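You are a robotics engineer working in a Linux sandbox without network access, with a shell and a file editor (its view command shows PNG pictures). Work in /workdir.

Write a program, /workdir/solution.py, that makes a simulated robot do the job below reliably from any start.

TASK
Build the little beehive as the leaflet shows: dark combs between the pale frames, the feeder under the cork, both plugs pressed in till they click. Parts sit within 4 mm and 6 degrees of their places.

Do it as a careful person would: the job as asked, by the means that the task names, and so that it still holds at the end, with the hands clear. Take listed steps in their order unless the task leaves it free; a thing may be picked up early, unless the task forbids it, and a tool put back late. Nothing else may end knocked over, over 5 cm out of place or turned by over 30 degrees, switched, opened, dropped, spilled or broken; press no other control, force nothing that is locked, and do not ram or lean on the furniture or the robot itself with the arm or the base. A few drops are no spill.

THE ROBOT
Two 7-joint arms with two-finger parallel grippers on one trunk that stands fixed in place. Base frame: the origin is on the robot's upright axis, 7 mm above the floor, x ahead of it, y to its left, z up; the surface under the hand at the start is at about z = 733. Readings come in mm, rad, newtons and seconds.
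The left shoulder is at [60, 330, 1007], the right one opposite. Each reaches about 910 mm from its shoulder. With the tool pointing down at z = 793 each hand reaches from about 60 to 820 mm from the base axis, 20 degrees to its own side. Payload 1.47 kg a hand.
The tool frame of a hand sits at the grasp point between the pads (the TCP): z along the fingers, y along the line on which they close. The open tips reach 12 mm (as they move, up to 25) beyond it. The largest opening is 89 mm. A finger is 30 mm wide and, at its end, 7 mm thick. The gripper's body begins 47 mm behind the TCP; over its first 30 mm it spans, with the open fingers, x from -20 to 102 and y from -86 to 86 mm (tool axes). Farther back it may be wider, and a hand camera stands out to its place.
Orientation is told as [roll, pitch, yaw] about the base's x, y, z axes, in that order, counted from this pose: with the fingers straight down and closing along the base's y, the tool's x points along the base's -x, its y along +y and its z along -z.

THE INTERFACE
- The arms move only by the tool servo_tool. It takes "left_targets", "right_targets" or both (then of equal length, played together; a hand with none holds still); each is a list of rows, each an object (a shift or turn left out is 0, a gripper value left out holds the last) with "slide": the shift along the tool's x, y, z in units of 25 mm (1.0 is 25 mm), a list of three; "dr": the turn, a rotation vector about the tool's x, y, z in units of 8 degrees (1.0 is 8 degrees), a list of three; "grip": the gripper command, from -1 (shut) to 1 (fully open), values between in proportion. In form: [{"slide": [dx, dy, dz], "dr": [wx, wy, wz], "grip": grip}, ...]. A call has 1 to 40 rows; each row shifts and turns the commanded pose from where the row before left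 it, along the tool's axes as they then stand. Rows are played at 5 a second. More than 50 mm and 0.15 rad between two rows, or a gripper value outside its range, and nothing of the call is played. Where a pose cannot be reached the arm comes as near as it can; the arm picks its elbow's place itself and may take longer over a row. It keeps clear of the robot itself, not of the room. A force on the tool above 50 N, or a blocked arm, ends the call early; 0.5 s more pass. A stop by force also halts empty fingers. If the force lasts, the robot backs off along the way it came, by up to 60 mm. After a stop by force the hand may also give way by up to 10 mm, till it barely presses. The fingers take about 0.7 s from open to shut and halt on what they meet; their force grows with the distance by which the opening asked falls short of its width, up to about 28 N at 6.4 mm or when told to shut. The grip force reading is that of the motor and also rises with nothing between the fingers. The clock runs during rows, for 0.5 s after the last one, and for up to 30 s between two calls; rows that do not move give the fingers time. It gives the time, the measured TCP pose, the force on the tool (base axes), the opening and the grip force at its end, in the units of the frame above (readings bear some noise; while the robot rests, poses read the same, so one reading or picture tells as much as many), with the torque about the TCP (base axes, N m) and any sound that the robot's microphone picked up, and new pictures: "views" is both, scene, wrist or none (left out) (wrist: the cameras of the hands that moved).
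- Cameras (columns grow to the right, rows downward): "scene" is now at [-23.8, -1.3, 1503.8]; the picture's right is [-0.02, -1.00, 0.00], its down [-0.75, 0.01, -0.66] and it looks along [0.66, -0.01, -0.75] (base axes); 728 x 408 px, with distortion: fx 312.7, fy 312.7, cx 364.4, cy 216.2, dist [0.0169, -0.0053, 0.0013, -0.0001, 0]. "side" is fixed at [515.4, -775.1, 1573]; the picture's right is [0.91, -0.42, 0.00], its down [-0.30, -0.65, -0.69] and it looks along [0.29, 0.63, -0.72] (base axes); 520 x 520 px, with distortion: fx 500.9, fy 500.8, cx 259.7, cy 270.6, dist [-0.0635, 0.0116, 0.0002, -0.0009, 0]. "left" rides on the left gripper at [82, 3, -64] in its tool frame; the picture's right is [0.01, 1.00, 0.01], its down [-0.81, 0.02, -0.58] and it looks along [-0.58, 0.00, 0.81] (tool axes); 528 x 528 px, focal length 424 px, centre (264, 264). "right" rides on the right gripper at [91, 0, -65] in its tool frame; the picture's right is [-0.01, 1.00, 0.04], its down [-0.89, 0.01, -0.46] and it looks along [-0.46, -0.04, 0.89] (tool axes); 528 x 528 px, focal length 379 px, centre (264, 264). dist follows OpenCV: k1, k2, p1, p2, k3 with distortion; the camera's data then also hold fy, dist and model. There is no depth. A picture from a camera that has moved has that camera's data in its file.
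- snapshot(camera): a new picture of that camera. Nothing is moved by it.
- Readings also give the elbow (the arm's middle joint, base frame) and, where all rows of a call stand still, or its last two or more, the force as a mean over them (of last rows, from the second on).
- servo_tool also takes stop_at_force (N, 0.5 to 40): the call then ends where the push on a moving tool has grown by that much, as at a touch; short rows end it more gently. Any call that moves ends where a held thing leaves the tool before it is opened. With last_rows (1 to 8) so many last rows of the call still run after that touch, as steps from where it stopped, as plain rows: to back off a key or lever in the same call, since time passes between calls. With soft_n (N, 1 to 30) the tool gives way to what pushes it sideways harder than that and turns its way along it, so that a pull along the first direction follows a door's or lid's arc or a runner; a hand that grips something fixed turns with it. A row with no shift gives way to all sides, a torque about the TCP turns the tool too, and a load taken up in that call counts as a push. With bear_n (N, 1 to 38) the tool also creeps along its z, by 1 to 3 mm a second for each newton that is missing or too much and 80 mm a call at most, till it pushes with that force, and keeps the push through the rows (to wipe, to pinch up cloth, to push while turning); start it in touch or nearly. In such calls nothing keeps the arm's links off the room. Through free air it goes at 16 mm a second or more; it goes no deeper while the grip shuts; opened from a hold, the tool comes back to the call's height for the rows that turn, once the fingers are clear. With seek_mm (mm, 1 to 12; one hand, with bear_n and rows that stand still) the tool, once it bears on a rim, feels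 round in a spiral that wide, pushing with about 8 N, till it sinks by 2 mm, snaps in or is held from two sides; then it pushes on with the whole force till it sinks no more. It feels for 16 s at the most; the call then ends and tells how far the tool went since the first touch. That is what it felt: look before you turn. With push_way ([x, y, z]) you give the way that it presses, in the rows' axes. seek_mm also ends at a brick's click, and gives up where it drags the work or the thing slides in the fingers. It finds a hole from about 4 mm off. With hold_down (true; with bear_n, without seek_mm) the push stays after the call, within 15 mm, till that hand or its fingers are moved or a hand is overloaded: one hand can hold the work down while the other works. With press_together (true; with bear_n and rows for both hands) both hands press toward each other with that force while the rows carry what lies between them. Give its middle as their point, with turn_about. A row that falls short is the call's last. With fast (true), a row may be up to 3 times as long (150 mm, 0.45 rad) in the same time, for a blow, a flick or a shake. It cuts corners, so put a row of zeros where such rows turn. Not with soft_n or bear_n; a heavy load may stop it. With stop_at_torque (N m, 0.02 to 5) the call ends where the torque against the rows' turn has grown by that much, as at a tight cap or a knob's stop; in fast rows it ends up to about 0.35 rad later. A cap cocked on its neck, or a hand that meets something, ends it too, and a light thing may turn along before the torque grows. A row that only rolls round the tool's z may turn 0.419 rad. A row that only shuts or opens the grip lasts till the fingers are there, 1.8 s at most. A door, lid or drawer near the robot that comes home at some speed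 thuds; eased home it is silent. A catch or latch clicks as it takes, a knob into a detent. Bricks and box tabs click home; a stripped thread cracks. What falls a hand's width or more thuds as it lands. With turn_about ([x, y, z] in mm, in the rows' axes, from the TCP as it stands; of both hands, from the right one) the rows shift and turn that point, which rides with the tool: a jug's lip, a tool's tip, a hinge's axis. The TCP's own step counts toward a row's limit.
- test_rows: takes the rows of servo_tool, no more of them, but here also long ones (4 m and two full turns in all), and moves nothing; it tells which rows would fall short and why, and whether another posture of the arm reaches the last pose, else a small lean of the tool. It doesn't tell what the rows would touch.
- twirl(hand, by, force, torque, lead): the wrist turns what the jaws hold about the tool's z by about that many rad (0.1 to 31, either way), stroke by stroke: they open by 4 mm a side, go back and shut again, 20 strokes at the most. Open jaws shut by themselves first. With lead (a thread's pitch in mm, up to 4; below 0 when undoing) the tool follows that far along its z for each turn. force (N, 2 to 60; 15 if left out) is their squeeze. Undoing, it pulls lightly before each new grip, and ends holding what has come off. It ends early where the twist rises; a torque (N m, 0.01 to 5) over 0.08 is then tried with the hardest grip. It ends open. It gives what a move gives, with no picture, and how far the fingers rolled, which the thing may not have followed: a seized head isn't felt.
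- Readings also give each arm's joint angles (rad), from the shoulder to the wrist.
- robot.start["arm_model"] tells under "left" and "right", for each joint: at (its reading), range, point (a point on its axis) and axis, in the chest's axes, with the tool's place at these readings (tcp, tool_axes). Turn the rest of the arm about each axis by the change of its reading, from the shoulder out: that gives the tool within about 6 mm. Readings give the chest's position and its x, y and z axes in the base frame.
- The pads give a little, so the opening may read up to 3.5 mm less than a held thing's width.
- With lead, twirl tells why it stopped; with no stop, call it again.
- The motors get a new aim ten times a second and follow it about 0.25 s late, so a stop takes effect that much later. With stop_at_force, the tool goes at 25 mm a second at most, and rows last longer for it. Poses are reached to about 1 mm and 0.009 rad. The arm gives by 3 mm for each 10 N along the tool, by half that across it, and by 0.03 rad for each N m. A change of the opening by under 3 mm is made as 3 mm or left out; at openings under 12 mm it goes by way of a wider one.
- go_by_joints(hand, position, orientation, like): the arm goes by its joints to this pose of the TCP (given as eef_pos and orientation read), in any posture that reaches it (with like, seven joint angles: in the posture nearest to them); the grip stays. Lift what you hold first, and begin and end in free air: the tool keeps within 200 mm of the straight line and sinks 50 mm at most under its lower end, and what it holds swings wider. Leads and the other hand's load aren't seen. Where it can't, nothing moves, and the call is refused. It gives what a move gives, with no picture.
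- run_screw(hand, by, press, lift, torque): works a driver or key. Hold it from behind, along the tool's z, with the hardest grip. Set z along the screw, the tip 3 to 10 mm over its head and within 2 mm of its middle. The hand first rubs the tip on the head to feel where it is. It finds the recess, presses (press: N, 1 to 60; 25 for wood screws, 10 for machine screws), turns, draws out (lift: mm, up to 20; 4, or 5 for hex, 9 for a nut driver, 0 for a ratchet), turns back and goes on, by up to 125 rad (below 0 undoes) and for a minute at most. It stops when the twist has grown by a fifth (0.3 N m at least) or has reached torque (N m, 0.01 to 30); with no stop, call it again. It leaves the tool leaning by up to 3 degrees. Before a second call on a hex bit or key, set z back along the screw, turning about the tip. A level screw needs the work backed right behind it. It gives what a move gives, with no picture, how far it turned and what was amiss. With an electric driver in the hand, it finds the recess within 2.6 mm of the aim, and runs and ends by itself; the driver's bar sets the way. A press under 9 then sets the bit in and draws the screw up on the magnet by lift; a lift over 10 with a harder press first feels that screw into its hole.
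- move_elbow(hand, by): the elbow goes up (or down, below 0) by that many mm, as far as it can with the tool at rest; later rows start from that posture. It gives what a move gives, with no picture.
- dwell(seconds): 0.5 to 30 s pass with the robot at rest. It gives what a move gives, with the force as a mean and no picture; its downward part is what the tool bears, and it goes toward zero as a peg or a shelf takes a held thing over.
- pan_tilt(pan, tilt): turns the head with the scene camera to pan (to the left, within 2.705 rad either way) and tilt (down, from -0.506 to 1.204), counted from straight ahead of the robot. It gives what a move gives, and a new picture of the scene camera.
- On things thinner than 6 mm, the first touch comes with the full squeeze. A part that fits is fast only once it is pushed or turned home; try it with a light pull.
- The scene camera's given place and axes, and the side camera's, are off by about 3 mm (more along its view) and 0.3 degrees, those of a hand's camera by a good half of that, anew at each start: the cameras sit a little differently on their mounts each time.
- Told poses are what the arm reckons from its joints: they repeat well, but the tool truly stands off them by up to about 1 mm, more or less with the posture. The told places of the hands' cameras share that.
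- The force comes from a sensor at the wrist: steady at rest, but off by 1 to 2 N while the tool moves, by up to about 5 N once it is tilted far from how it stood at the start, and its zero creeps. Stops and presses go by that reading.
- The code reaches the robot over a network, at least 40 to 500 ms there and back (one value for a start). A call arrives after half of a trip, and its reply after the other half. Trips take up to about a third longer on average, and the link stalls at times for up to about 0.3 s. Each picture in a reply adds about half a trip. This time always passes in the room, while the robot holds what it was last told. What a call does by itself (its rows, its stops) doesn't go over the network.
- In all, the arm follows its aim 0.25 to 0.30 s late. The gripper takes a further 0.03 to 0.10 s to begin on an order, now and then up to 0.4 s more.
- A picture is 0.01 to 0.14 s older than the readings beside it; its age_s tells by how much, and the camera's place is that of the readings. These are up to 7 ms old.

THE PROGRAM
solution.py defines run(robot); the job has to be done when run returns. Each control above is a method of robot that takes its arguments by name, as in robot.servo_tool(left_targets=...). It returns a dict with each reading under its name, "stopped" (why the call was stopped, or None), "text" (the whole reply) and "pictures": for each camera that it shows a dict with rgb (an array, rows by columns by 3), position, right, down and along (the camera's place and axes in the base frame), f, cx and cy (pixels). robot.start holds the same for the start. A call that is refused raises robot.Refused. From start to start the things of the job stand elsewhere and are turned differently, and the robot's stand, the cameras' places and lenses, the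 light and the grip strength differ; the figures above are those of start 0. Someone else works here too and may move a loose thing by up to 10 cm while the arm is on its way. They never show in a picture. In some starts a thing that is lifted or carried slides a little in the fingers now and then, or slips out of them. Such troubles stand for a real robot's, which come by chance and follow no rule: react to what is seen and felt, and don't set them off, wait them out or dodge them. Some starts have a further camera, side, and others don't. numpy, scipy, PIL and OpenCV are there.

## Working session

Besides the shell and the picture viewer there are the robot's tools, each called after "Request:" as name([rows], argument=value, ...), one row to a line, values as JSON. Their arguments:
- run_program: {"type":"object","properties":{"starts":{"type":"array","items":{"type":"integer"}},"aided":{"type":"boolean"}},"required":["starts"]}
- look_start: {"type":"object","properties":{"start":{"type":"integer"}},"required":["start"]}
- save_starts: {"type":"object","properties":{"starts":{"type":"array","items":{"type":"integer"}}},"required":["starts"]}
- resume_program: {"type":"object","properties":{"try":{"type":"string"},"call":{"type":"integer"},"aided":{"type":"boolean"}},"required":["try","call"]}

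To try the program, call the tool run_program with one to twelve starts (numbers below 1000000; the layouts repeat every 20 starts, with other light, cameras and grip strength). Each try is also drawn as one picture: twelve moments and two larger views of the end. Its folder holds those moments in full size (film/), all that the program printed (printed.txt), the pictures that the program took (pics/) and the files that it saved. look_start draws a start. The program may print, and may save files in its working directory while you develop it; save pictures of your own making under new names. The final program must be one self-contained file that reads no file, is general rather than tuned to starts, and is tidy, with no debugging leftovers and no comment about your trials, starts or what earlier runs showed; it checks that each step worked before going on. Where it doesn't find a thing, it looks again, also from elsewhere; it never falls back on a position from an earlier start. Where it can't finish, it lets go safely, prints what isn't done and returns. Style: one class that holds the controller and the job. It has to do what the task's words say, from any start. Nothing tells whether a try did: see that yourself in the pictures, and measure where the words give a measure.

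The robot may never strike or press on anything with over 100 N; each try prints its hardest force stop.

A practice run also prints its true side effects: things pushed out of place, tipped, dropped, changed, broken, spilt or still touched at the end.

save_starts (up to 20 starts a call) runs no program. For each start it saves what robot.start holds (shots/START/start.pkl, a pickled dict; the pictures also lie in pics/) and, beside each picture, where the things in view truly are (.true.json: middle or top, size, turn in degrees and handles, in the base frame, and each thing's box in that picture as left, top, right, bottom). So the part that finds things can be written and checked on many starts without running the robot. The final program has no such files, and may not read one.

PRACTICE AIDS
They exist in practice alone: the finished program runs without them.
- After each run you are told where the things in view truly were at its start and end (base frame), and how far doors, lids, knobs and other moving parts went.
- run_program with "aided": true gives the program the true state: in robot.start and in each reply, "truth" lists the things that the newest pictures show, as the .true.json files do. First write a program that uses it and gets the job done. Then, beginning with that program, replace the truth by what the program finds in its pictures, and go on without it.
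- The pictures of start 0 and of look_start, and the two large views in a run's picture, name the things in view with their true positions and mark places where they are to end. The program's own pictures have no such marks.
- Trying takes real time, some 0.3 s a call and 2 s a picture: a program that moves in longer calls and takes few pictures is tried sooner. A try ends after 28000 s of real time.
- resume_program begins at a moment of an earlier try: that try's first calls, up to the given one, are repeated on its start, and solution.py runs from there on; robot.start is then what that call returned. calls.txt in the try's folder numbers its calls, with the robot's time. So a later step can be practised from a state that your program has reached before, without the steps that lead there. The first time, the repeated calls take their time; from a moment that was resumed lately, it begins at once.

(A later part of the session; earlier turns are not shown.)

```bash
cd /workdir && sed -n 1303,1325p runs/032_start1/log.txt | cut -c1-200; cat src/10_geometry.py src/25_solids.py src/30_parts.py src/35_grips.py
```

```text
    results = [self.measure(part, views, pose) for pose in poses]
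               ~~~~~~~~~~~~^^^^^^^^^^^^^^^^^^^
  File "solution.py", line 1191, in measure
    free = self.match(part, views, guess, (spread, spread, 4, tilt, tilt, yaw))
  File "solution.py", line 1932, in match
    r=super().match(part,views,guess,spread,pivot)
  File "solution.py", line 942, in match
    result = fit([(view, part.form, solids + [view.fingers]) for view in views],
                 lambda values: before @ twist(values @ ways) @ after, len(ways))
  File "solution.py", line 691, in fit
    step = best_shift(strengths, slopes, reach) if searched else np.zeros(count)
           ~~~~~~~~~~^^^^^^^^^^^^^^^^^^^^^^^^^^
  File "solution.py", line 661, in best_shift
    spread = np.linalg.cholesky(np.linalg.inv(2 * count * slopes.T @ slopes / len(slopes) / blur ** 2 + 8 * np.eye(count)))
    r = gufunc(a, signature=signature)
    raise LinAlgError("Matrix is not positive definite")
numpy.linalg.LinAlgError: Matrix is not positive definite

802 RESULT cork False
803    . gl at [214.6 519.8 1130] F [-0.8 -0.5 0.4] g 88.9 {'stops so far': '1, the hardest at 52 N'} off [-0.4 -0.2 0 0.2]
"""Builds the little beehive: floor, body, entrance slide, frames, feeder, crown board, plugs, roof.

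Parts are found by fitting edge models to the pictures of the hand cameras. Lengths are in mm, angles
in rad, and poses are 4 x 4 matrices in the base frame unless a name says otherwise.
"""
import contextlib
import functools
import itertools
from types import SimpleNamespace

import cv2
import numpy as np
from scipy import fft, ndimage
from scipy.spatial import KDTree
from scipy.spatial.transform import Rotation

HANDS = ("left", "right")
DEG = np.pi / 180
WIDEST = 89.0


# ---------------------------------------------------------------- poses

def shift(x=0.0, y=0.0, z=0.0):
    pose = np.eye(4)
    pose[:3, 3] = x, y, z
    return pose


def turn(x=0.0, y=0.0, z=0.0):
    """The turn by a rotation vector."""
    pose = np.eye(4)
    pose[:3, :3] = cv2.Rodrigues(np.array([x, y, z], float))[0]
    return pose


def twist(six):
    return shift(*six[:3]) @ turn(*six[3:6])


def flat(x, y, z, yaw=0.0):
    return shift(x, y, z) @ turn(z=yaw)


def inverse(pose):
    return np.linalg.inv(pose)


def apply(pose, points):
    return np.asarray(points, float) @ pose[:3, :3].T + pose[:3, 3]


def rotvec(pose):
    return Rotation.from_matrix(pose[:3, :3]).as_rotvec()


def yaw_of(pose):
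    return np.arctan2(pose[1, 0] - pose[0, 1], pose[0, 0] + pose[1, 1])


def tilt_of(pose):
    return np.arccos(np.clip(pose[2, 2], -1, 1))


def wrap(angle):
    return (angle + np.pi) % (2 * np.pi) - np.pi


def norm(vectors):
    return np.linalg.norm(vectors, axis=-1)


def unit(vectors):
    return vectors / (norm(vectors)[..., None] + 1e-9)


def apart(first, second):
    """Distance and angle between two poses."""
    return norm(first[:3, 3] - second[:3, 3]), norm(rotvec(inverse(first) @ second))


def between(first, second, share):
    pose = first @ turn(*share * rotvec(inverse(first) @ second))
    pose[:3, 3] += share * (second[:3, 3] - first[:3, 3])
    return pose


def steps_between(first, second, step):
    length, angle = apart(first, second)
    count = int(np.ceil(max(length / step, angle / min(0.11, 0.015 * step), 0.1)))
    return [between(first, second, (k + 1) / count) for k in range(count)]


TOOL_DOWN = np.diag([-1.0, 1.0, -1.0, 1.0])
X, Y, Z = np.eye(3)


def pointing(heading, lean=0.0):
    """Tool axes with the camera on the side of `heading` and the fingers leaning out that way."""
    return turn(z=heading + np.pi) @ turn(y=lean) @ TOOL_DOWN



# ---------------------------------------------------------------- solids made of boxes

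def unhidden(eye, points, solids):
    """Which points the eye sees past the solids, each a pose and its boxes."""
    def crossed(start, rays, boxes):
        ends = (boxes[:, :, :, None] - start[:, None]) / (rays.T + 1e-9)
        enter, leave = ends.min(axis=1).max(axis=1), ends.max(axis=1).min(axis=1)
        return ((enter < leave) & (enter < 1) & (leave > 0)).any(axis=0)

    seen = np.ones(len(points), bool)
    for pose, boxes in solids:
        back = np.linalg.inv(pose)
        start, rays = apply(back, eye), (points - eye) @ back[:3, :3].T
        near = seen & crossed(start, rays, bounds(boxes)[None])
        if near.any():
            seen[near] = ~crossed(start, rays[near], boxes + [[0.3], [-0.3]])
    return seen


def bounds(boxes):
    return np.array([boxes[:, 0].min(axis=0), boxes[:, 1].max(axis=0)])


def corners_of(boxes):
    return np.array(list(itertools.product(*bounds(boxes).T)))


def lowest(poses, boxes):
    """The height of a solid's lowest corner."""
    return np.min(poses[..., 2, None, None, :3] * boxes, axis=-2).sum(axis=-1).min(axis=-1) + poses[..., 2, 3]


def separation(poses, boxes, other_pose, other_boxes):
    """For each of a solid's poses, at least how far it stays from another solid (below zero: overlap)."""
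    relative = inverse(other_pose) @ np.reshape(poses, (-1, 4, 4))
    own = relative[:, :3, :3].transpose(0, 2, 1)
    crossed = np.cross(own[:, :, None], np.eye(3)).reshape(-1, 9, 3) + 1e-9
    axes = np.hstack([own, np.broadcast_to(np.eye(3), own.shape), crossed / norm(crossed)[..., None]])
    axes = axes.transpose(0, 2, 1)
    middles = (boxes.mean(axis=1) @ own + relative[:, None, :3, 3]) @ axes
    radii = (boxes[:, 1] - boxes[:, 0]) / 2 @ np.abs(own @ axes)
    other_middles = other_boxes.mean(axis=1) @ axes
    other_radii = (other_boxes[:, 1] - other_boxes[:, 0]) / 2 @ np.abs(axes)
    gaps = np.abs(middles[:, :, None] - other_middles[:, None]) - radii[:, :, None] - other_radii[:, None]
    return gaps.max(axis=3).min(axis=(1, 2))


def distance(points, pose, boxes):
    """How far points lie outside a solid."""
    local = apply(inverse(pose), points)[..., None, :]
    return norm(local - np.clip(local, boxes[:, 0], boxes[:, 1])).min(axis=-1)


# ---------------------------------------------------------------- shapes
# Each shape has its origin in the middle of its underside. The hive's front is at -y.
# The sizes are nominal: the kit's own scale is measured.

def blocks(x, y, z, mirror=""):
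    """Boxes (low and high corner) from three ranges; one number stands for a range about zero."""
    box = np.array([(-span, span) if np.isscalar(span) else span for span in (x, y, z)], float).T
    signs = itertools.product((1, -1)[:1 + ("x" in mirror)], (1, -1)[:1 + ("y" in mirror)], (1,))
    return [np.sort(box * sign, axis=0) for sign in signs]


def line(start, end, step=8.0):
    """Pieces of an edge: rows of a middle and a vector along the piece."""
    start, span = np.array(start, float), np.subtract(end, start)
    count = max(2, round(norm(span) / step))
    return [np.r_[start + span * (k + 0.5) / count, span / count] for k in range(count)]


def circle(x, z, radius, count=24):
    angles = np.arange(count) * 2 * np.pi / count
    piece = np.pi * radius / count
    return [np.array([x + radius * c, radius * s, z, -piece * s, piece * c, 0])
            for c, s in zip(np.cos(angles), np.sin(angles))]


def outline(boxes, step=8.0):
    """The pieces of the edges that a solid made of these boxes has."""
    solid, pieces = np.array(boxes), {}
    for box, axis, sides in itertools.product(solid, range(3), itertools.product((0, 1), repeat=2)):
        across = [(axis + 1) % 3, (axis + 2) % 3]
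        ends = box.copy()
        ends[:, across] = box[sides, across]
        around = np.zeros((4, 1, 3))
        around[:, 0, across] = list(itertools.product((-0.2, 0.2), repeat=2))
        for piece in line(*ends, step) if norm(ends[1] - ends[0]) > 4 else ():
            probes = piece[:3] + around
            if ((probes > solid[:, 0]) & (probes < solid[:, 1])).all(axis=2).any(axis=1).sum() % 2:
                pieces[(axis,) + tuple(np.round(piece[:3] / np.where(piece[3:], 2.5, 0.5)))] = piece
    return list(pieces.values())


def shape(boxes, marks=(), step=8.0, symmetry=1):
    """A solid of boxes, with further edges marked on it."""
    return SimpleNamespace(boxes=np.array(boxes), edges=np.array(outline(boxes, step) + list(marks)),
                           profile=(), symmetry=symmetry)


def turned(*profile):
    """A round solid, from the radius and height of its profile's corners."""
    boxes = [box for (wide, bottom), (narrow, top) in zip(profile, profile[1:]) if top > bottom + 3
             for angle in np.radians([15, 35, 55, 75])
             for box in blocks(*min(wide, narrow) * np.array([np.cos(angle), np.sin(angle)]), (bottom, top))]
    return SimpleNamespace(boxes=np.array(boxes), edges=np.zeros((0, 6)),
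                           profile=np.array([(0, 0), *profile, (0, profile[-1][1])]), symmetry=0)


def resized(form, scale):
    return SimpleNamespace(boxes=form.boxes * scale, edges=form.edges * scale,
                           profile=np.multiply(form.profile, scale), symmetry=form.symmetry)


def edges_from(form, eye):
    """The pieces of a shape's edges and outlines that face an eye, which is given in the shape's axes."""
    edges = [form.edges]
    for before, here, after in zip(form.profile, form.profile[1:], form.profile[2:]):
        ring = np.array(circle(0, here[1], here[0], 32))
        sight = np.c_[ring[:, :2] @ eye[:2] / here[0], np.full(len(ring), eye[2])] - here
        normals = np.array([here - before, after - here])[:, ::-1] * [1, -1]
        edges.append(ring[(sight @ normals.T > 0).any(axis=1)])
        if here[0] == after[0] < norm(eye[:2]):
            for side in (-1, 1):
                around = turn(z=np.arctan2(eye[1], eye[0]) + side * np.arccos(here[0] / norm(eye[:2])))
                edges.append(line(*apply(around, np.insert([here, after], 1, 0, axis=1)), 1.5))
    edges = np.vstack(edges)
    return edges[unhidden(eye, edges[:, :3], [(np.eye(4), form.boxes)])]


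FLOOR_TOP, CLEAT_X, CLEAT_TOP, SEAT_Y = 21.4, 100.0, 29.6, 15.0
RIM_TOP, LEDGE_TOP, REBATE_TOP, WALL_X, WALL_Y = 118.2, 112.2, 102.0, 111.8, 73.2
SLOT_PITCH, RACK_PITCH, FRAME_TOP, LUG = 34.6, 45.43, 99.0, 9.0
RAIL_TOP, GROOVE_Y, GUIDE_TOP, SLIDE_TOP = 105.4, -83.05, 29.5, 56.8
CROWN_TOP, BATTEN_X, BATTEN_TOP, CORK_X = 5.1, 44.5, 18.9, 86.4
PLUG_STEM, CORK_STEM, PLUG_DEPTH, CORK_DEPTH = 12.3, 7.1, 10.8, 4.9
ROOF_TOP, HANDLE_TOP, ROOF_SKIRT = 44.5, 67.0, 15.0
WALL_GAP = 55.0
RACK_SEATS = [shift((k - 2.5) * RACK_PITCH, 0, RAIL_TOP + LUG - FRAME_TOP) for k in range(6)]


def make_shapes():
    teeth = [box for k in range(4) for box in
             blocks((k * SLOT_PITCH - 5.5, k * SLOT_PITCH + 5.5), (67.1, 74), (100, 112), "xy")]
    body = (blocks(117.8, (73.1, 79.4), (100, RIM_TOP), "y") + blocks(117.8, (67.1, 79.4), (9, REBATE_TOP), "y")
            + blocks((111.7, 117.8), 79.4, (100, RIM_TOP), "x") + blocks((105.8, 117.8), 79.4, (0, LEDGE_TOP), "x")
            + blocks(110, (67.1, 79.4), (0, 12)) + blocks((20, 110), (-79.4, -67.1), (0, 12), "x")
            + blocks((30.7, 36.7), (-86.9, -79), (0, GUIDE_TOP), "x")
            + blocks((24.5, 36.7), (-89.6, -86.7), (0, 26.7), "x") + teeth)
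    bar = blocks(9.5, 72.2, (FRAME_TOP - LUG, FRAME_TOP))
    frame = bar + blocks(8, (53.9, 59.1), (0, 95), "y") + blocks(8, 59.1, (0, 6)) + blocks(5, 55, (3, 95))
    feeder = (blocks(9.5, (47.5, 72.1), (FRAME_TOP - LUG, FRAME_TOP), "y") + blocks(12.9, 59, (0, 87.6))
              + blocks((6.5, 9.5), 59, (85, FRAME_TOP), "x") + blocks(9.5, (47.5, 59), (85, FRAME_TOP), "y"))

    def seams(at):
        return [piece for y in (-at, at) for piece in line((-9.5, y, FRAME_TOP), (9.5, y, FRAME_TOP), 4)]

    rack = (blocks(140.5, 79, (0, 5)) + blocks(138.4, (64.8, 77), (89, 103.5), "y")
            + blocks((122.8, 138.4), (64.8, 77), (0, 100), "xy"))
    return dict(
        floor=shape(blocks(117.0, 93.7, (0, 19.5)) + blocks((95.3, 104.7), (-50, 80), (FLOOR_TOP, 27.3), "x")),
        body=shape(body),
        slide=shape(blocks(29.75, 3, (0, SLIDE_TOP)), step=4, symmetry=2),
        pale=shape(frame, step=5, symmetry=2),
        dark=shape(frame, seams(60.8), step=5, symmetry=2),
        feeder=shape(feeder, seams(59), step=5, symmetry=2),
        crown=shape(blocks(110.8, 72.4, (0, CROWN_TOP)) + blocks((38.7, 50.2), 49.1, (1, BATTEN_TOP), "x"),
                    circle(0, CROWN_TOP, 6.7) + circle(CORK_X, CROWN_TOP, 12.1)),
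        plug=turned((5.2, 0), (6.4, 1.5), (6.4, PLUG_STEM), (10.8, PLUG_STEM), (10.8, 22.9), (9.5, 24.5)),
        cork=turned((10.8, 0), (11.9, 1.5), (11.9, CORK_STEM), (16.9, CORK_STEM), (16.9, 16.5), (15.4, 18.5)),
        roof=shape(blocks(128, 89.3, (40, ROOF_TOP)) + blocks(127, 88.2, (0, 42))
                   + blocks(43.6, 8.5, (42, 65.6)), symmetry=2),
        rack=shape(rack, symmetry=2),
        full_rack=shape(rack + [box + seat[:3, 3] for seat in RACK_SEATS for box in bar], symmetry=2),
        leaflet=shape(blocks((0, 340), 212, (-60, 2)), step=100),
        wall=shape(blocks((WALL_GAP, 400), 1500, (-700, 1200)), step=1000),
        holder=shape(blocks((-124.3, 43.6), 21.4, (0, 13.2)), circle(-99, 13.2, 12.5), step=5))


SHAPES = make_shapes()


def tip_of(gap):
    """How far the finger tips reach beyond the TCP."""
    return np.interp(gap, [0, 20, 40, 60, 89], [24.1, 24.9, 23.7, 20.7, 12.1])


def finger_boxes(gap):
    tip, side = tip_of(gap), gap / 2
    return np.array(blocks(15.5, (side, side + 7), (tip - 40, tip - 2.5), "y")
                    + blocks(13, (side, side + 7), (tip - 5, tip), "y")
                    + blocks(8.5, (side, side + 14.5), (tip - 45, tip - 9.5), "y")
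                    + blocks(13, (side - 2, side + 20), (tip - 58, tip - 40), "y"))


def finger_marks():
    """The outline of the wide open fingers as the hand's camera sees it, in the tool's axes."""
    ends = (((-10.5, 44.4, 10.6), (11.5, 44.4, 10.6)), ((-14.5, 44.4, -19), (-14.5, 44.4, 7.5)),
            ((15.75, 51.35, 2), (15.75, 51.35, 9)), ((15.75, 47, 9.7), (15.75, 50.4, 9.7)),
            ((9.05, 57.4, -24), (9.05, 57.4, -2.5)))
    marks = [piece for pair in ends for side in (-1, 1) for piece in line(*np.multiply(pair, [1, side, 1]), 3)]
    return shape(blocks(1, 1, (-101, -100)), marks)


def gripper_boxes(gap, camera):
    return np.array([*finger_boxes(gap), *blocks(15, 55 + 0.37 * gap, (-75, -36)), *blocks(21, 55, (-80, -45)),
                     *blocks(38, 55, (-190, -75)), *blocks((-60, 0), 18, (-115, -67)),
                     *blocks((0, camera[0]), 8, (-140, camera[2] - 10)), camera + [[-18, -24, -36], [30, 24, 10]]])


# Tests on the two colour contrasts: red against green, and yellow against blue.
TINTS = dict(slide=lambda red, yellow: (red < -0.12) & (yellow < 0.05),
             feeder=lambda red, yellow: (red < -0.15) & (yellow > -0.25),
             plug=lambda red, yellow: red - 0.5 * yellow > 0.6)


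# ---------------------------------------------------------------- the leaflet's steps, and how to hold each part

def slot(number):
    """A frame's place in the body, a little toward the middle so that a finger fits beside an outer one."""
    return shift((number - 2.5) * SLOT_PITCH * 0.99, 0, REBATE_TOP + LUG - FRAME_TOP)


# In the leaflet's order: each part with the part that takes it, and its place there.
STEPS = {
    "body": ("floor", shift(0, SEAT_Y, FLOOR_TOP)),
    "slide": ("body", shift(0, GROOVE_Y, 0)),
    "pale 1": ("body", slot(0)),
    "dark 1": ("body", slot(1)),
    "dark 2": ("body", slot(2)),
    "dark 3": ("body", slot(3)),
    "pale 2": ("body", slot(4)),
    "feeder": ("body", slot(5)),
    "crown": ("body", shift(0, 0, LEDGE_TOP + 0.7)),
    "plug": ("crown", shift(0, 0, CROWN_TOP - PLUG_DEPTH)),
    "cork": ("crown", shift(CORK_X, 0, CROWN_TOP - CORK_DEPTH)),
    "roof": ("body", shift(0, 0, RIM_TOP - ROOF_SKIRT)),
}
FRAMES, PLUGS, SIDED = ("pale", "dark", "feeder"), ("plug", "cork"), ("floor", "body", "crown", "holder")

# How far a part comes straight up to be free, and how far over its seat it meets the tight fit.
RISE = dict(floor=45, body=55, slide=60, crown=40, plug=50, cork=50, roof=50, **dict.fromkeys(FRAMES, 125))
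ENTRY = dict(body=CLEAT_TOP - FLOOR_TOP, slide=GUIDE_TOP, crown=RIM_TOP - LEDGE_TOP, plug=PLUG_DEPTH, cork=CORK_DEPTH,
             roof=ROOF_SKIRT, **dict.fromkeys(FRAMES, RIM_TOP - REBATE_TOP))


def search_pattern(kind):
    """The shifts at which a part is tried on its seat, as far apart as its play there allows."""
    steps = dict(body=(1.5, 2.5), slide=(1.3, 0.9), roof=(2.5, 2.5), **dict.fromkeys(FRAMES, (3.0, 1.2)))
    grid = np.multiply(list(itertools.product(range(-3, 4), repeat=2)), steps.get(kind, (1.0, 1.0)))
    return [np.eye(4)] + [shift(*point) for point in sorted(grid, key=norm)[:21]]


def pinch(point, heading, lean, depth, width, play, cost=0.0):
    """A grip on what ends at `point` on top, the fingers reaching `depth` below it and opening by `play`."""
    tool = pointing(heading * DEG, lean * DEG)
    corner = 4 + 9 * np.cos(lean * DEG) + 11.5 * abs(np.sin(lean * DEG))
    tool = shift(*point) @ shift(z=corner - depth) @ tool @ shift(z=13 - tip_of(width))
    return SimpleNamespace(tool=tool, width=width, opening=width + play, final=True,
                           cost=cost + (lean / 45) ** 2 + (lean < 0))


def grips_for(kind, s):
    """The ways to hold an upright part of a kit of scale s."""
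    leans = (0, 15, 25, 35, 45, 55, -12)
    if kind == "floor":
        return [pinch((side * CLEAT_X * s, SEAT_Y * s, CLEAT_TOP * s), heading, lean, 8.2 * s, 10 * s, 24)
                for side in (-1, 1) for heading in (-90, 90) for lean in leans]
    if kind == "body":
        walls = [((x, side * WALL_Y * s), heading, abs(x) / 12)
                 for side in (-1, 1) for heading in (0, 180) for x in (0, -25, 25)]
        walls += [((side * WALL_X * s, 0), heading, 2.5) for side in (-1, 1) for heading in (-90, 90)]
        return [pinch((*place, RIM_TOP * s), heading, lean, min(38, 52 - lean / 2), 12.2 * s, 22, cost)
                for place, heading, cost in walls for lean in leans]
    if kind == "slide":
        return [pinch((0, side * (16.7 - 2.2 * s), SLIDE_TOP * s), 90 * side, -8, 21 * s, 59.5 * s, 12, side / 2)
                for side in (-1, 1)]
    if kind in FRAMES:
        return [pinch((0, 0, FRAME_TOP * s), heading, lean, depth, 19 * s, play, cost + lean / 8)
                for depth, play, cost in ((8.5 if kind == "feeder" else 13, 11, 0), (8, 5, 3))
                for heading in (-90, 90) for lean in (0, 6, 12, 20, 30)]
    if kind == "crown":
        return [pinch((side * BATTEN_X * s, y, BATTEN_TOP * s), heading, lean, 12 * s, 11.5 * s, 22, abs(y) / 15)
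                for side in (-1, 1) for y in (0, -30, 30) for heading in (-90, 90) for lean in leans]
    if kind == "roof":
        spans = [(x, 0, 17.6 * s, abs(x) / 8) for x in (0, -20, 20)] + [(0, 90, 89.2 * s, 4)]
        return [pinch((x, 0, HANDLE_TOP * s), heading + back, lean, 20 * s, width, min(22, WIDEST - width), cost)
                for x, heading, width, cost in spans if width < WIDEST - 0.5 for back in (0, 180) for lean in leans]
    (radius, neck), (_, top) = SHAPES[kind].profile[[4, -1]] * s
    return [pinch((0, 0, top), heading, lean, top - neck - 1.8, 2 * radius, 13, lean / 6)
            for heading in range(0, 360, 15) for lean in (0, 20, 35, 50)]


def bites(point, inward, closing, width, depth, angles, offsets=(0,)):
    """Grips whose tips come along `inward`, turned about `closing` by some angles, to `depth` past a point."""
    grips = []
    for angle, offset, side in itertools.product(angles, offsets, (-1, 1)):
        tool = shift(*point)
        tool[:3, :3] = np.transpose([np.cross(side * closing, inward), side * closing, inward])
        grips.append(SimpleNamespace(tool=tool @ turn(y=angle * DEG) @ shift(offset, 0, depth - tip_of(width)),
                                     width=width, opening=width + 14, final=False, cost=1.0))
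    return grips


def grips_for_fallen(kind, s):
    """More ways to hold a part. Those that are not final serve only to stand it up again."""
    fan, grips = range(-60, 61, 20), []
    if kind in FRAMES:
        for y, z, inward in ((-59, 45, Y), (59, 45, -Y), (0, 0, Z), (0, FRAME_TOP, -Z)):
            grips += bites((0, y * s, z * s), inward, X, (25.8 if kind == "feeder" else 17.5) * s, 22, fan)
        for end, inward in itertools.product((-1, 1), (X, -X)):
            grips += bites((0, end * (59.1 * s + 18), (FRAME_TOP - LUG / 2) * s), inward, Z, LUG * s, 6, [0])
    elif kind == "slide":
        for inward in (X, -X, Z, -Z):
            grips += bites((Z - inward) * SLIDE_TOP / 2 * s, inward, Y, 6 * s, 14, fan)
        for face, heading, lean in itertools.product((-90, 90), (-90, 90), (-25, 0, 25, 40, 55)):
            grips.append(pinch((0, 0, 3 * s), heading, lean, 5.5 * s, 59.5 * s, 14))
            grips[-1].tool = shift(z=(SLIDE_TOP - 9) * s) @ turn(x=face * DEG) @ grips[-1].tool
    elif kind in PLUGS:
        (stem, _), (head, bottom), (_, top) = SHAPES[kind].profile[3:6] * s
        for yaw, (z, radius) in itertools.product(range(0, 360, 30), ((bottom / 2 - 1, stem), ((bottom + top) / 2, head))):
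            grips += bites(z * Z, *turn(z=yaw * DEG)[:2, :3], 2 * radius, 4.5, (-58, -32, 0, 32, 58), (-8, -3, 3, 8))
    return grips


def touches(pose, point, depth):
    """The ways to bring the shut fingers to `depth` below a point, as grips on a part that has a certain pose."""
    grips = [pinch(point, heading, lean, depth, 0, 0, lean / 10)
             for heading in range(0, 360, 30) for lean in (0, 20, 35, 50, 62)]
    for grip in grips:
        grip.tool = inverse(pose) @ grip.tool
    return grips


def sides_of(part):
    """Points along the upper edges of a part's upright sides, as it lies, each with the level way into that side."""
    sides = []
    for box, (way, along, up) in itertools.product(part.form.boxes, itertools.permutations((X, Y, Z))):
        top = apply(part.pose, corners_of(box[None]))[:, 2].max()
        for sign, share in itertools.product((-1, 1), (0, -0.4, 0.4)) if abs(up @ part.pose[2, :3]) > 0.7 else ():
            x, y, _ = apply(part.pose, box.mean(axis=0) + (share * along - sign * way / 2) * np.ptp(box, axis=0))
            side = np.array([(x, y, top), unit(sign * part.pose[:3, :3] @ way * [1, 1, 0])])
            if not any(np.all(norm(side - other) < (12, 0.5)) for other in sides):
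                sides.append(side)
    return sides


def pushed(part, point, way, step):
    """The poses through which a part slides and turns, step by step, till a pushing finger would slip off its side."""
    corners = apply(part.pose, corners_of(part.form.boxes)) * [1, 1, 0]
    middle, poses = corners.mean(axis=0), [part.pose]
    lever, radius = point * [1, 1, 0] - middle, 0.9 * norm(corners - middle).mean()
    while len(poses) < 25:
        angles = np.cross(lever, step) / (radius ** 2 + lever @ lever)
        slide = step - np.cross(angles, lever)
        if unit(slide) @ way < 0.9:
            break
        poses.append(shift(*middle + slide) @ turn(*angles) @ shift(*-middle) @ poses[-1])
        middle, (lever, way) = middle + slide, apply(turn(*angles), [lever, way])
    return np.array(poses)


def way_out(grip, tool):
    """The direction in which open fingers come off a part."""
    return unit(Z - tool[2, 1] * tool[:3, 1]) if grip.final else -tool[:3, 2]


def like_turns(part):
    """The turns about its upright axis that leave a part looking the same."""
    return np.linspace(0, 2 * np.pi, part.form.symmetry or 12, endpoint=False)


def rests_of(part):
    """The ways in which a part stays put on a level top, from the upright one on."""
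    turns = dict(slide=(90 * Y, -90 * Y), plug=(69 * Y, 90 * Y, 180 * Y), cork=(90 * Y, 180 * Y),
                 **dict.fromkeys(FRAMES, (81.7 * X, -81.7 * X)))
    points = np.vstack([*map(corners_of, part.form.boxes[:, None]), *((r, 0, z) for r, z in part.form.profile)])
    rests = [np.eye(4)] + [turn(*angles * DEG) for angles in turns.get(part.kind, ())]
    return [shift(z=-apply(rest, points)[:, 2].min()) @ rest for rest in rests]
```

```bash
cd /workdir && cat src/50_builder.py src/55_seeing.py
```

```text
# ---------------------------------------------------------------- the controller and the job

class HiveBuilder:
    def __init__(self, robot):
        self.robot = robot
        self.reading = robot.start
        self.arms = {hand: make_arm(robot.start["arm_model"][hand], np.array(robot.start["chest position"]))
                     for hand in HANDS}
        self.mounts = {hand: shift(88, 0, -65) @ turn(y=-0.55) @ turn(z=np.pi / 2) for hand in HANDS}
        self.mount_errors = {hand: np.eye(4) for hand in HANDS}
        self.aims = {hand: self.tool(hand) for hand in HANDS}
        self.table, self.scale = 740.0, 0.965
        self.parts = {}
        self.table_edge = None
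        self.built = ["floor"]
        self.held = None
        self.busy = "right"
        self.clicked = False
        self.setbacks = 0
        self.balked = []
        self.random = np.random.default_rng(0)

    # ------------------------------------------------------------ readings

    def tool(self, hand):
        pose = shift(*self.reading[hand + "_eef_pos"])
        pose[:3, :3] = Rotation.from_euler("xyz", self.reading[hand + "_orientation"]).as_matrix()
        return pose @ TOOL_DOWN

    def joints(self, hand):
        return np.array(self.reading[hand + "_joint angles"])

    def gap(self, hand):
        return self.reading[hand + "_finger_gap"]

    def force(self, hand):
        return np.array(self.reading[hand + "_ft_force"])

    def whim(self):
        """A random cost that grows with the setbacks of a step, so that a new go differs from the last."""
        return self.random.uniform(0, max(self.setbacks - 1, 0))

    # ------------------------------------------------------------ seeing

    def picture(self, hand):
        view = make_view(self.robot.snapshot(camera=hand)["pictures"][hand])
        view.hand, view.tool, view.pose = hand, self.tool(hand), view.stated @ self.mount_errors[hand]
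        view.fingers = view.tool, finger_boxes(self.gap(hand)) + [[-1.5], [1.5]]
        self.mounts[hand] = inverse(view.tool) @ view.pose
        return view

    def sized(self, pose):
        """A pose with nominal lengths, brought to the kit's scale."""
        return shift(*(self.scale - 1) * pose[:3, 3]) @ pose

    def add_part(self, name, pose=None):
        kind = name.split()[0]
        self.parts[name] = SimpleNamespace(name=name, kind=kind, form=resized(SHAPES[kind], self.scale),
                                           pose=pose, lost=False, facing=0.0)
        return self.parts[name]

    def others(self, *parts):
        return [other for other in self.parts.values()
                if other.pose is not None and not other.lost and not any(other is part for part in parts)]

    def solids(self, *skip):
        return [(other.pose, other.form.boxes) for other in self.others(*skip)]

    def match(self, part, views, guess, spread, pivot=None):
        """Fits a part's pose near a guess. The spread is in mm and degrees, along the pivot's axes."""
        if pivot is None:
            pivot = shift(*apply(guess, bounds(part.form.boxes).mean(axis=0)))
        ways = np.diag(np.multiply(spread, [1, 1, 1, DEG, DEG, DEG]))[np.flatnonzero(spread)]
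        solids = self.solids(part)
        before, after = np.array([inverse(view.pose) @ pivot for view in views]), inverse(pivot) @ guess
        result = fit([(view, part.form, solids + [view.fingers]) for view in views],
                     lambda values: before @ twist(values @ ways) @ after, len(ways))
        result.pose = pivot @ twist(result.values @ ways) @ after
        result.merit = (result.quality - 0.3) * result.pieces
        return result

    def has_room(self, part, pose, skip=()):
        return all(separation(pose, part.form.boxes, other.pose, other.form.boxes)[0] > -4.5
                   for other in self.others(part, *skip) if other.kind != "holder")

    def edge_maps(self, views):
        return functools.cache(lambda height: fft.fft2(np.complex64(edge_map(views, self.table + height))))

    def candidates(self, part, views, maps, rest, count):
        """The poses, with their scores, at which a part resting in a certain way may lie."""
        if part.form.symmetry:
            yaws = np.arange(0, 360 / part.form.symmetry, 3) * DEG
        else:
            yaws = np.arange(0, 360, 360 if abs(rest[2, 2]) > 0.9 else 20) * DEG
        places = likely_places(maps, edges_from_above(part.form, rest), yaws)
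        if self.table_edge is not None:
            feet = np.insert(places[:, :2], 2, self.table, axis=1)
            shown = np.mean([in_picture(view, project(view, apply(inverse(view.pose), feet))) for view in views], axis=0)
            merits = places[:, 3] * shown * (self.inland(feet) > 0)
            places = places[np.argsort(-merits)[:np.count_nonzero(merits)]]
        if part.kind in TINTS and len(places):
            x, y, z = apply(rest, 0.75 * bounds(part.form.boxes)[1] * Z)
            middles = places[:, :2] @ [1, 1j] + complex(x, y) * np.exp(1j * places[:, 2])
            middles = np.c_[middles.real, middles.imag, np.full(len(places), self.table + z)]
            places = places[TINTS[part.kind](*colours_at(views, middles).T[1:])]
        found = []
        while len(places) and len(found) < count:
            x, y, yaw, score = places[0]
            places = places[(norm(places[:, :2] - [x, y]) > 14) | (np.abs(wrap(places[:, 2] - yaw)) > 0.2)]
            pose = flat(x, y, self.table, yaw) @ rest
            if self.has_room(part, pose):
                found.append((pose, score))
        return found

    def find(self, part, views, maps):
        """The best match of an upright part anywhere on the table."""
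        return max((self.match(part, views, pose, (3, 3, 1, 0, 0, 2 * bool(part.form.symmetry)))
                    for pose, _ in self.candidates(part, views, maps, np.eye(4), 4)),
                   key=lambda result: result.quality, default=None)

    def calibrate_on_fingers(self, views):
        """Corrects where each camera sits on its hand by where it sees the fingers."""
        for hand in HANDS:
            own = [view for view in views if view.hand == hand]
            result = fit([(view, finger_marks(), []) for view in own],
                         lambda values: [inverse(view.stated @ shift(*3 * values)) @ view.tool for view in own], 3)
            self.mount_errors[hand] = shift(*3 * result.values * is_sure(result))
            for view in own:
                view.pose = view.stated @ self.mount_errors[hand]

    def calibrate(self, views):
        """Fits the cameras' mounts, the table's height and the kit's scale together with the parts' places."""
        parts = self.others()

        def state(values):
            errors = {hand: self.mount_errors[hand] @ twist(six * [3, 3, 4, 0.004, 0.004, 0.004])
                      for hand, six in zip(HANDS, values[2:14].reshape(2, 6))}
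            table = self.table + 5 * values[0]
            poses = [flat(*part.pose[:2, 3] + 3 * change[:2], table, yaw_of(part.pose) + change[2] * DEG)
                     for part, change in zip(parts, values[14:].reshape(-1, 3))]
            return table, self.scale + 0.01 * values[1], errors, poses

        def place(values):
            _, scale, errors, poses = state(values)
            cameras = np.array([inverse(view.stated @ errors[view.hand]) for view in views])
            return np.vstack([cameras @ np.array([view.tool for view in views])]
                             + [cameras @ pose @ np.diag([scale, scale, scale, 1]) for pose in poses])

        sights = [(view, finger_marks(), []) for view in views]
        sights += [(view, SHAPES[part.kind], self.solids(part) + [view.fingers]) for part in parts for view in views]
        result = fit(sights, place, 14 + 3 * len(parts), (9, 6, 4, 3, 3))
        self.table, self.scale, self.mount_errors, poses = state(result.values)
        for part, pose in zip(parts, poses):
            self.add_part(part.name, pose)
        for view in views:
            view.pose = view.stated @ self.mount_errors[view.hand]

    def find_table(self, views):
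        """A first measure of the table's height and the kit's scale, from the roof."""
        found = []
        for self.table, self.scale in itertools.product(range(716, 770, 12), (0.92, 0.965, 1.01)):
            roof = self.add_part("roof")
            for pose, score in self.candidates(roof, views, self.edge_maps(views), np.eye(4), 1):
                found.append((score, self.scale, pose))
        _, scale, pose = max(found, key=lambda item: item[0])
        cameras = np.array([inverse(view.pose) @ pose for view in views])
        spread = np.array([3, 3, 5, 1.5 * DEG])
        values = fit([(view, SHAPES["roof"], [view.fingers]) for view in views], lambda values: cameras
                     @ flat(*values[:4] * spread) @ np.diag([scale + 0.02 * values[4]] * 3 + [1]), 5).values
        self.table, self.scale = pose[2, 3] + values[2] * spread[2], scale + 0.02 * values[4]

    def map_table(self, views):
        """Finds the table's outline by its colour, the wall along its left edge, and the white leaflet."""
        points = np.insert(GRID[::2, ::2], 2, self.table, axis=2)
        colours = colours_at(views, points.reshape(-1, 3)).reshape(points.shape)
        near = np.min([distance(points, part.pose, bounds(part.form.boxes)[None]) for part in self.others()], axis=0)
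        usual = np.nanmedian(colours[(near > 20) & (near < 100)], axis=0)
        colours[near < 8] = usual
        alike = np.uint8(norm((colours - usual)[..., 1:]) < 0.4 * norm(usual[1:]))
        patches, _ = cv2.findContours(cv2.morphologyEx(alike, cv2.MORPH_OPEN, np.ones((5, 5))),
                                      cv2.RETR_EXTERNAL, cv2.CHAIN_APPROX_NONE)
        corners = cv2.convexHull(max(patches, key=cv2.contourArea))[:, 0]
        self.table_edge = np.float32(points[corners[:, 1], corners[:, 0], :2])
        rack = self.parts["rack"].pose
        leftward = rack @ turn(z=np.pi * (rack[1, 0] < 0))
        self.add_part("wall", leftward @ shift(np.max((self.table_edge - rack[:2, 3]) @ leftward[:2, 0])))

        whiteness = colours[..., 0] - norm(colours[..., 1:]) - usual[0] + norm(usual[1:])
        whiteness = np.clip(np.nan_to_num(whiteness, nan=1.0), 0.3, 0.8)
        inland = self.inland(points) > 90
        around = np.insert(GRID[:162:2, :162:2] - GRID[80, 80], 2, 0, axis=2)
        found = []
        for yaw in np.arange(-24, 25, 2) * DEG:
            x, y, _ = np.moveaxis(apply(turn(z=-yaw), around), -1, 0)
            weights = np.where(np.abs(y) < 206, np.sign(x), -1) * (np.abs(x - 20) < 60) * (np.abs(y) < 290)
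            scores = np.where(inland, cv2.filter2D(whiteness, -1, weights), -np.inf)
            found.append((scores.max(), flat(*points.reshape(-1, 3)[scores.argmax()], yaw) @ turn(y=-60 * DEG)))
        self.add_part("leaflet", max(found, key=lambda item: item[0])[1]).form = SHAPES["leaflet"]

    def inland(self, points):
        """How far points lie inside the table's outline."""
        normals = (np.roll(self.table_edge, -1, axis=0) - self.table_edge)[:, ::-1] * [1, -1]
        normals *= np.sign(np.sum(normals * (self.table_edge.mean(axis=0) - self.table_edge)))
        return np.min((points[..., :2] @ normals.T - np.sum(normals * self.table_edge, axis=1)) / norm(normals), axis=-1)

    def turn_about(self, part, views):
        """Turns a nearly symmetric part half round if all views so far favour that."""
        results = [self.match(part, views, part.pose @ turn(z=yaw), (1, 1, 0, 0, 0, 0.3)) for yaw in (0, np.pi)]
        lead = part.facing + results[0].merit - results[1].merit
        part.facing = abs(lead)
        self.shift_part(part, results[int(lead < 0)].pose)

    def find_teeth(self, slide, views):
        """Turns the pose of the nearly square slide so that its dark teeth lie along its lower edge."""
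        middle = shift(z=SLIDE_TOP / 2 * self.scale)
        poses = [slide.pose @ middle @ turn(y=quarter * np.pi / 2) @ inverse(middle) for quarter in range(4)]
        scores = np.array([0.1 * pose[2, 2] for pose in poses])
        for (index, pose), view in itertools.product(enumerate(poses), views):
            face = 3 * np.sign(apply(inverse(pose), view.pose[:3, 3])[1])
            points = apply(pose, self.scale * np.array([(x, face, z) for z in (6, 9, 18, 21) for x in range(-15, 16)]))
            if unhidden(view.pose[:3, 3], points, self.solids(slide)).all():
                band, plain = colours_at([view], points)[:, 0].reshape(2, -1).mean(axis=1)
                scores[index] += np.nan_to_num(plain - band)
        slide.pose = self.measure(slide, views, poses[scores.argmax()]).pose

    def sort_frames(self, views):
        """Names what hangs in the rack by the colour of its top bar."""
        seats = [self.parts["rack"].pose @ self.sized(seat) for seat in RACK_SEATS]
        spots = self.scale * np.array([(x, y, FRAME_TOP) for x in (-3, 3) for y in (-52, -49, -25, 25, 49, 52)])
        light, red, _ = np.transpose([np.nanmean(colours_at(views, apply(seat, spots)), axis=0) for seat in seats])
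        paleness = np.where(red == red.min(), np.inf, light - red)
        for index, name in zip(np.argsort(paleness), ("dark 1", "dark 2", "dark 3", "pale 1", "pale 2", "feeder")):
            self.add_part(name, seats[index])

    def take_stock(self, views):
        """Finds everything on the table in the views. Gives the name of a thing that it misses, if any."""
        self.parts, self.table_edge = {}, None
        self.calibrate_on_fingers(views)
        self.find_table(views)
        for names, least in ((("roof", "crown", "floor", "body", "full_rack"), 0.27), (("slide", "plug", "cork"), 0.36)):
            maps = self.edge_maps(views)
            for name in names:
                result = self.find(self.add_part(name), views, maps)
                if result is None or result.quality < least:
                    return name
                self.parts[name].pose = result.pose
            if "full_rack" in names:
                self.calibrate(views)
                self.add_part("rack", self.parts.pop("full_rack").pose)
                self.sort_frames(views)
        slide = self.parts["slide"].pose
        self.add_part("holder", flat(*slide[:2, 3], self.table, yaw_of(slide)))
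        for name in SIDED:
            self.turn_about(self.parts[name], views)
        self.map_table(views)
        return None

    def survey(self):
        views = []
        for hand in HANDS:
            side = 1 if hand == "left" else -1
            for x, y, z, heading, lean in SURVEY:
                tool = shift(x, side * y, z) @ pointing(side * heading * DEG, lean * DEG)
                self.travel(hand, postures(self.arms[hand], tool)[0][0])
                views.append(self.picture(hand))
        return views

    def look(self, points, span, count):
        """Takes pictures of some points from `count` directions, from about `span` away."""
        hand = min(HANDS, key=lambda hand: norm(points.mean(axis=0) - self.arms[hand].shoulder) - 120 * (hand == self.busy))
        if self.gap(hand) < 80:
            self.set_gap(hand, 89)
        solids = self.solids()
        options, views = [], []
        for heading, lean, far in itertools.product(range(0, 360, 30), (0, 20, 45, 62), (1, 1.25, 1.6)):
            tool = pointing(heading * DEG, lean * DEG)
            tool[:3, 3] = points.mean(axis=0) - apply(tool @ self.mounts[hand], [0, -0.06 * span * far, span * far])
            joints, costs = postures(self.arms[hand], tool)
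            if len(joints) and self.clearance(hand, joints[0], 89)[0] > 35:
                camera = tool @ self.mounts[hand]
                cost = costs[0] + 3 * far - 4 * unhidden(camera[:3, 3], points, solids).mean() + self.whim()
                options.append(SimpleNamespace(joints=joints[0], along=camera[:3, 2], cost=cost))
        while options and len(views) < count:
            options.sort(key=lambda option: option.cost + 0.3 * norm(option.joints - self.joints(hand))
                         + sum(8 * max(option.along @ view.pose[:3, 2] - 0.65, 0) for view in views))
            with contextlib.suppress(LookupError):
                self.travel(hand, options.pop(0).joints)
                views.append(self.picture(hand))
        if not views:
            raise RuntimeError("no camera could be brought to look")
        return views

    def look_at(self, part, count=2):
        """Takes pictures of a part's top, or of its foot if the top is covered."""
        eye = part.pose[:3, 3] + 600 * Z
        points = apply(part.pose, edges_from(part.form, apply(inverse(part.pose), eye))[:, :3])
        points = points[(points[:, 2] > points[:, 2].max() - 30) | (tilt_of(part.pose) > 0.2)]
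        if part.kind == "body" and unhidden(eye, points, self.solids(part)).mean() < 0.1:
            return self.look(apply(part.pose, corners_of(part.form.boxes) * [1.02, 1.02, 0.1]), 450, 3)
        return self.look(points, 150 + 0.5 * norm(np.ptp(points, axis=0)), count)

    def shift_part(self, part, pose):
        """Notes a new pose of a part. What is built moves as one."""
        change = pose @ inverse(part.pose)
        for other in [self.parts[name] for name in self.built] if part.name in self.built else [part]:
            other.pose = change @ other.pose

    def at_rest(self, part, pose, within=3.7):
        """The upright pose on the table, in the rack or at its seat's height that a part's pose comes near; or None."""
        levels = [self.table]
        if part.name in STEPS:
            levels.append(self.seat(part)[2, 3])
        if part.kind in FRAMES:
            levels.append(self.table + RACK_SEATS[0][2, 3] * self.scale)
        corners = corners_of(part.form.boxes)
        for level in levels:
            rest = flat(*apply(pose, corners.max(axis=0) * Z)[:2], level, yaw_of(pose))
            if np.abs(apply(pose - rest, corners)[:, 2]).max() < within and tilt_of(pose) < 0.1 + 0.1 * (part.kind in PLUGS):
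                return rest
        return None

    def measure(self, part, views, guess, spread=3.0):
        """Fits a part near a guess: upright and at rest, unless the views plainly show it otherwise."""
        tilt, yaw = (2, spread / 2) if part.form.symmetry else (6, 6 * (abs(guess[2, 2]) < 0.8))
        free = self.match(part, views, guess, (spread, spread, 4, tilt, tilt, yaw))
        rests = [self.at_rest(part, pose, 9) for pose in (guess, free.pose)]
        best = max((self.match(part, views, rest, (spread, spread, 0, 0, 0, yaw)) for rest in rests if rest is not None),
                   key=lambda result: result.quality, default=free)
        loose = part.kind in PLUGS or self.at_rest(part, free.pose) is None
        return free if loose and free.quality > best.quality + 0.08 else best

    def track(self, part, views, weakest):
        """Corrects a part's pose if the views show it about there."""
        result = self.measure(part, views, part.pose)
        if not is_sure(result, weakest) or result.pieces < 60:
            return False
        if part.name in self.built and self.at_rest(part, result.pose) is None:
            return False
        self.shift_part(part, result.pose)
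        return True

    def sightings(self, part, views):
        """The matches of a part in any pose, anywhere in the views, the best first."""
        rests, maps = rests_of(part)[:1], self.edge_maps(views)
        if part.kind in PLUGS:
            tops = [apply(self.parts[name].pose, top * self.scale * Z)[2] - self.table
                    for name, top in (("floor", FLOOR_TOP), ("crown", CROWN_TOP), ("roof", ROOF_TOP))]
            rests = [shift(z=top) @ rest for top in [0] + tops for rest in rests_of(part)]
        poses = [pose for rest in rests for pose, _ in self.candidates(part, views, maps, rest, 3)]
        if part.kind not in PLUGS:
            edges = edges_in_space(views, self.table + np.arange(-4, 250, 1.5))
            edges = edges[(edges[:, 2] > self.table + 3) & (self.inland(edges) > -20)]
            for solid in self.solids(part):
                edges = edges[distance(edges[:, :3], *solid) > 3.5]
            poses += poses_on_edges(edges, part.form)[:10]
        results = [self.measure(part, views, pose) for pose in poses]
        return sorted((result for result in results if is_sure(result, 0.28)), key=lambda result: -result.merit)

    def search(self, part, views):
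        """Looks for a part in some views, and then closely at what may be it. Tells whether it was there."""
        knocked = [other for other in self.others(part) if part.kind in FRAMES and other.kind in FRAMES
                   and other.name not in self.built and not self.track(other, views, 0.3)]
        before = part.pose, part.lost
        for result in [result for result in self.sightings(part, views) if self.has_room(part, result.pose, knocked)
                       and all(norm(apply(other.pose - result.pose, 70 * Z)) > 20 for other in knocked)][:2]:
            self.shift_part(part, result.pose)
            part.lost = False
            close = self.look_at(part, 4)
            if part.kind in PLUGS:
                part.pose = (self.sightings(part, close) or [result])[0].pose
            if part.kind == "slide":
                self.find_teeth(part, close)
            if self.track(part, close, 0.3):
                part.facing = 0.0
                return True
            self.shift_part(part, before[0])
            part.lost = before[1]
        return False

    def locate(self, part):
        """Measures where a part lies, and searches for it if it has gone from where it was."""
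        views = [] if part.lost else self.look_at(part, 2 + bool(self.setbacks))
        if views and self.track(part, views, 0.33):
            for other in self.others(part):
                if other.name in STEPS and other.name not in self.built and apart(other.pose, part.pose)[0] < 70:
                    self.track(other, views, 0.33)
        else:
            last = part.pose[:2, 3].copy()
            places = sorted(itertools.product((400, 750), (-380, 0, 380)), key=lambda place: norm(place - last))
            if not any(self.search(part, self.look(np.array([[*place, self.table + 40]]), 380, 6))
                       for place in [last] + places):
                raise RuntimeError(f"the {part.name} was not found")
        if part.kind in SIDED and part.facing < 25:
            sides = apply(part.pose, corners_of(part.form.boxes) * [0, 1.1, 0] + 15 * Z)
            self.turn_about(part, self.look(sides, 300, 5))
```

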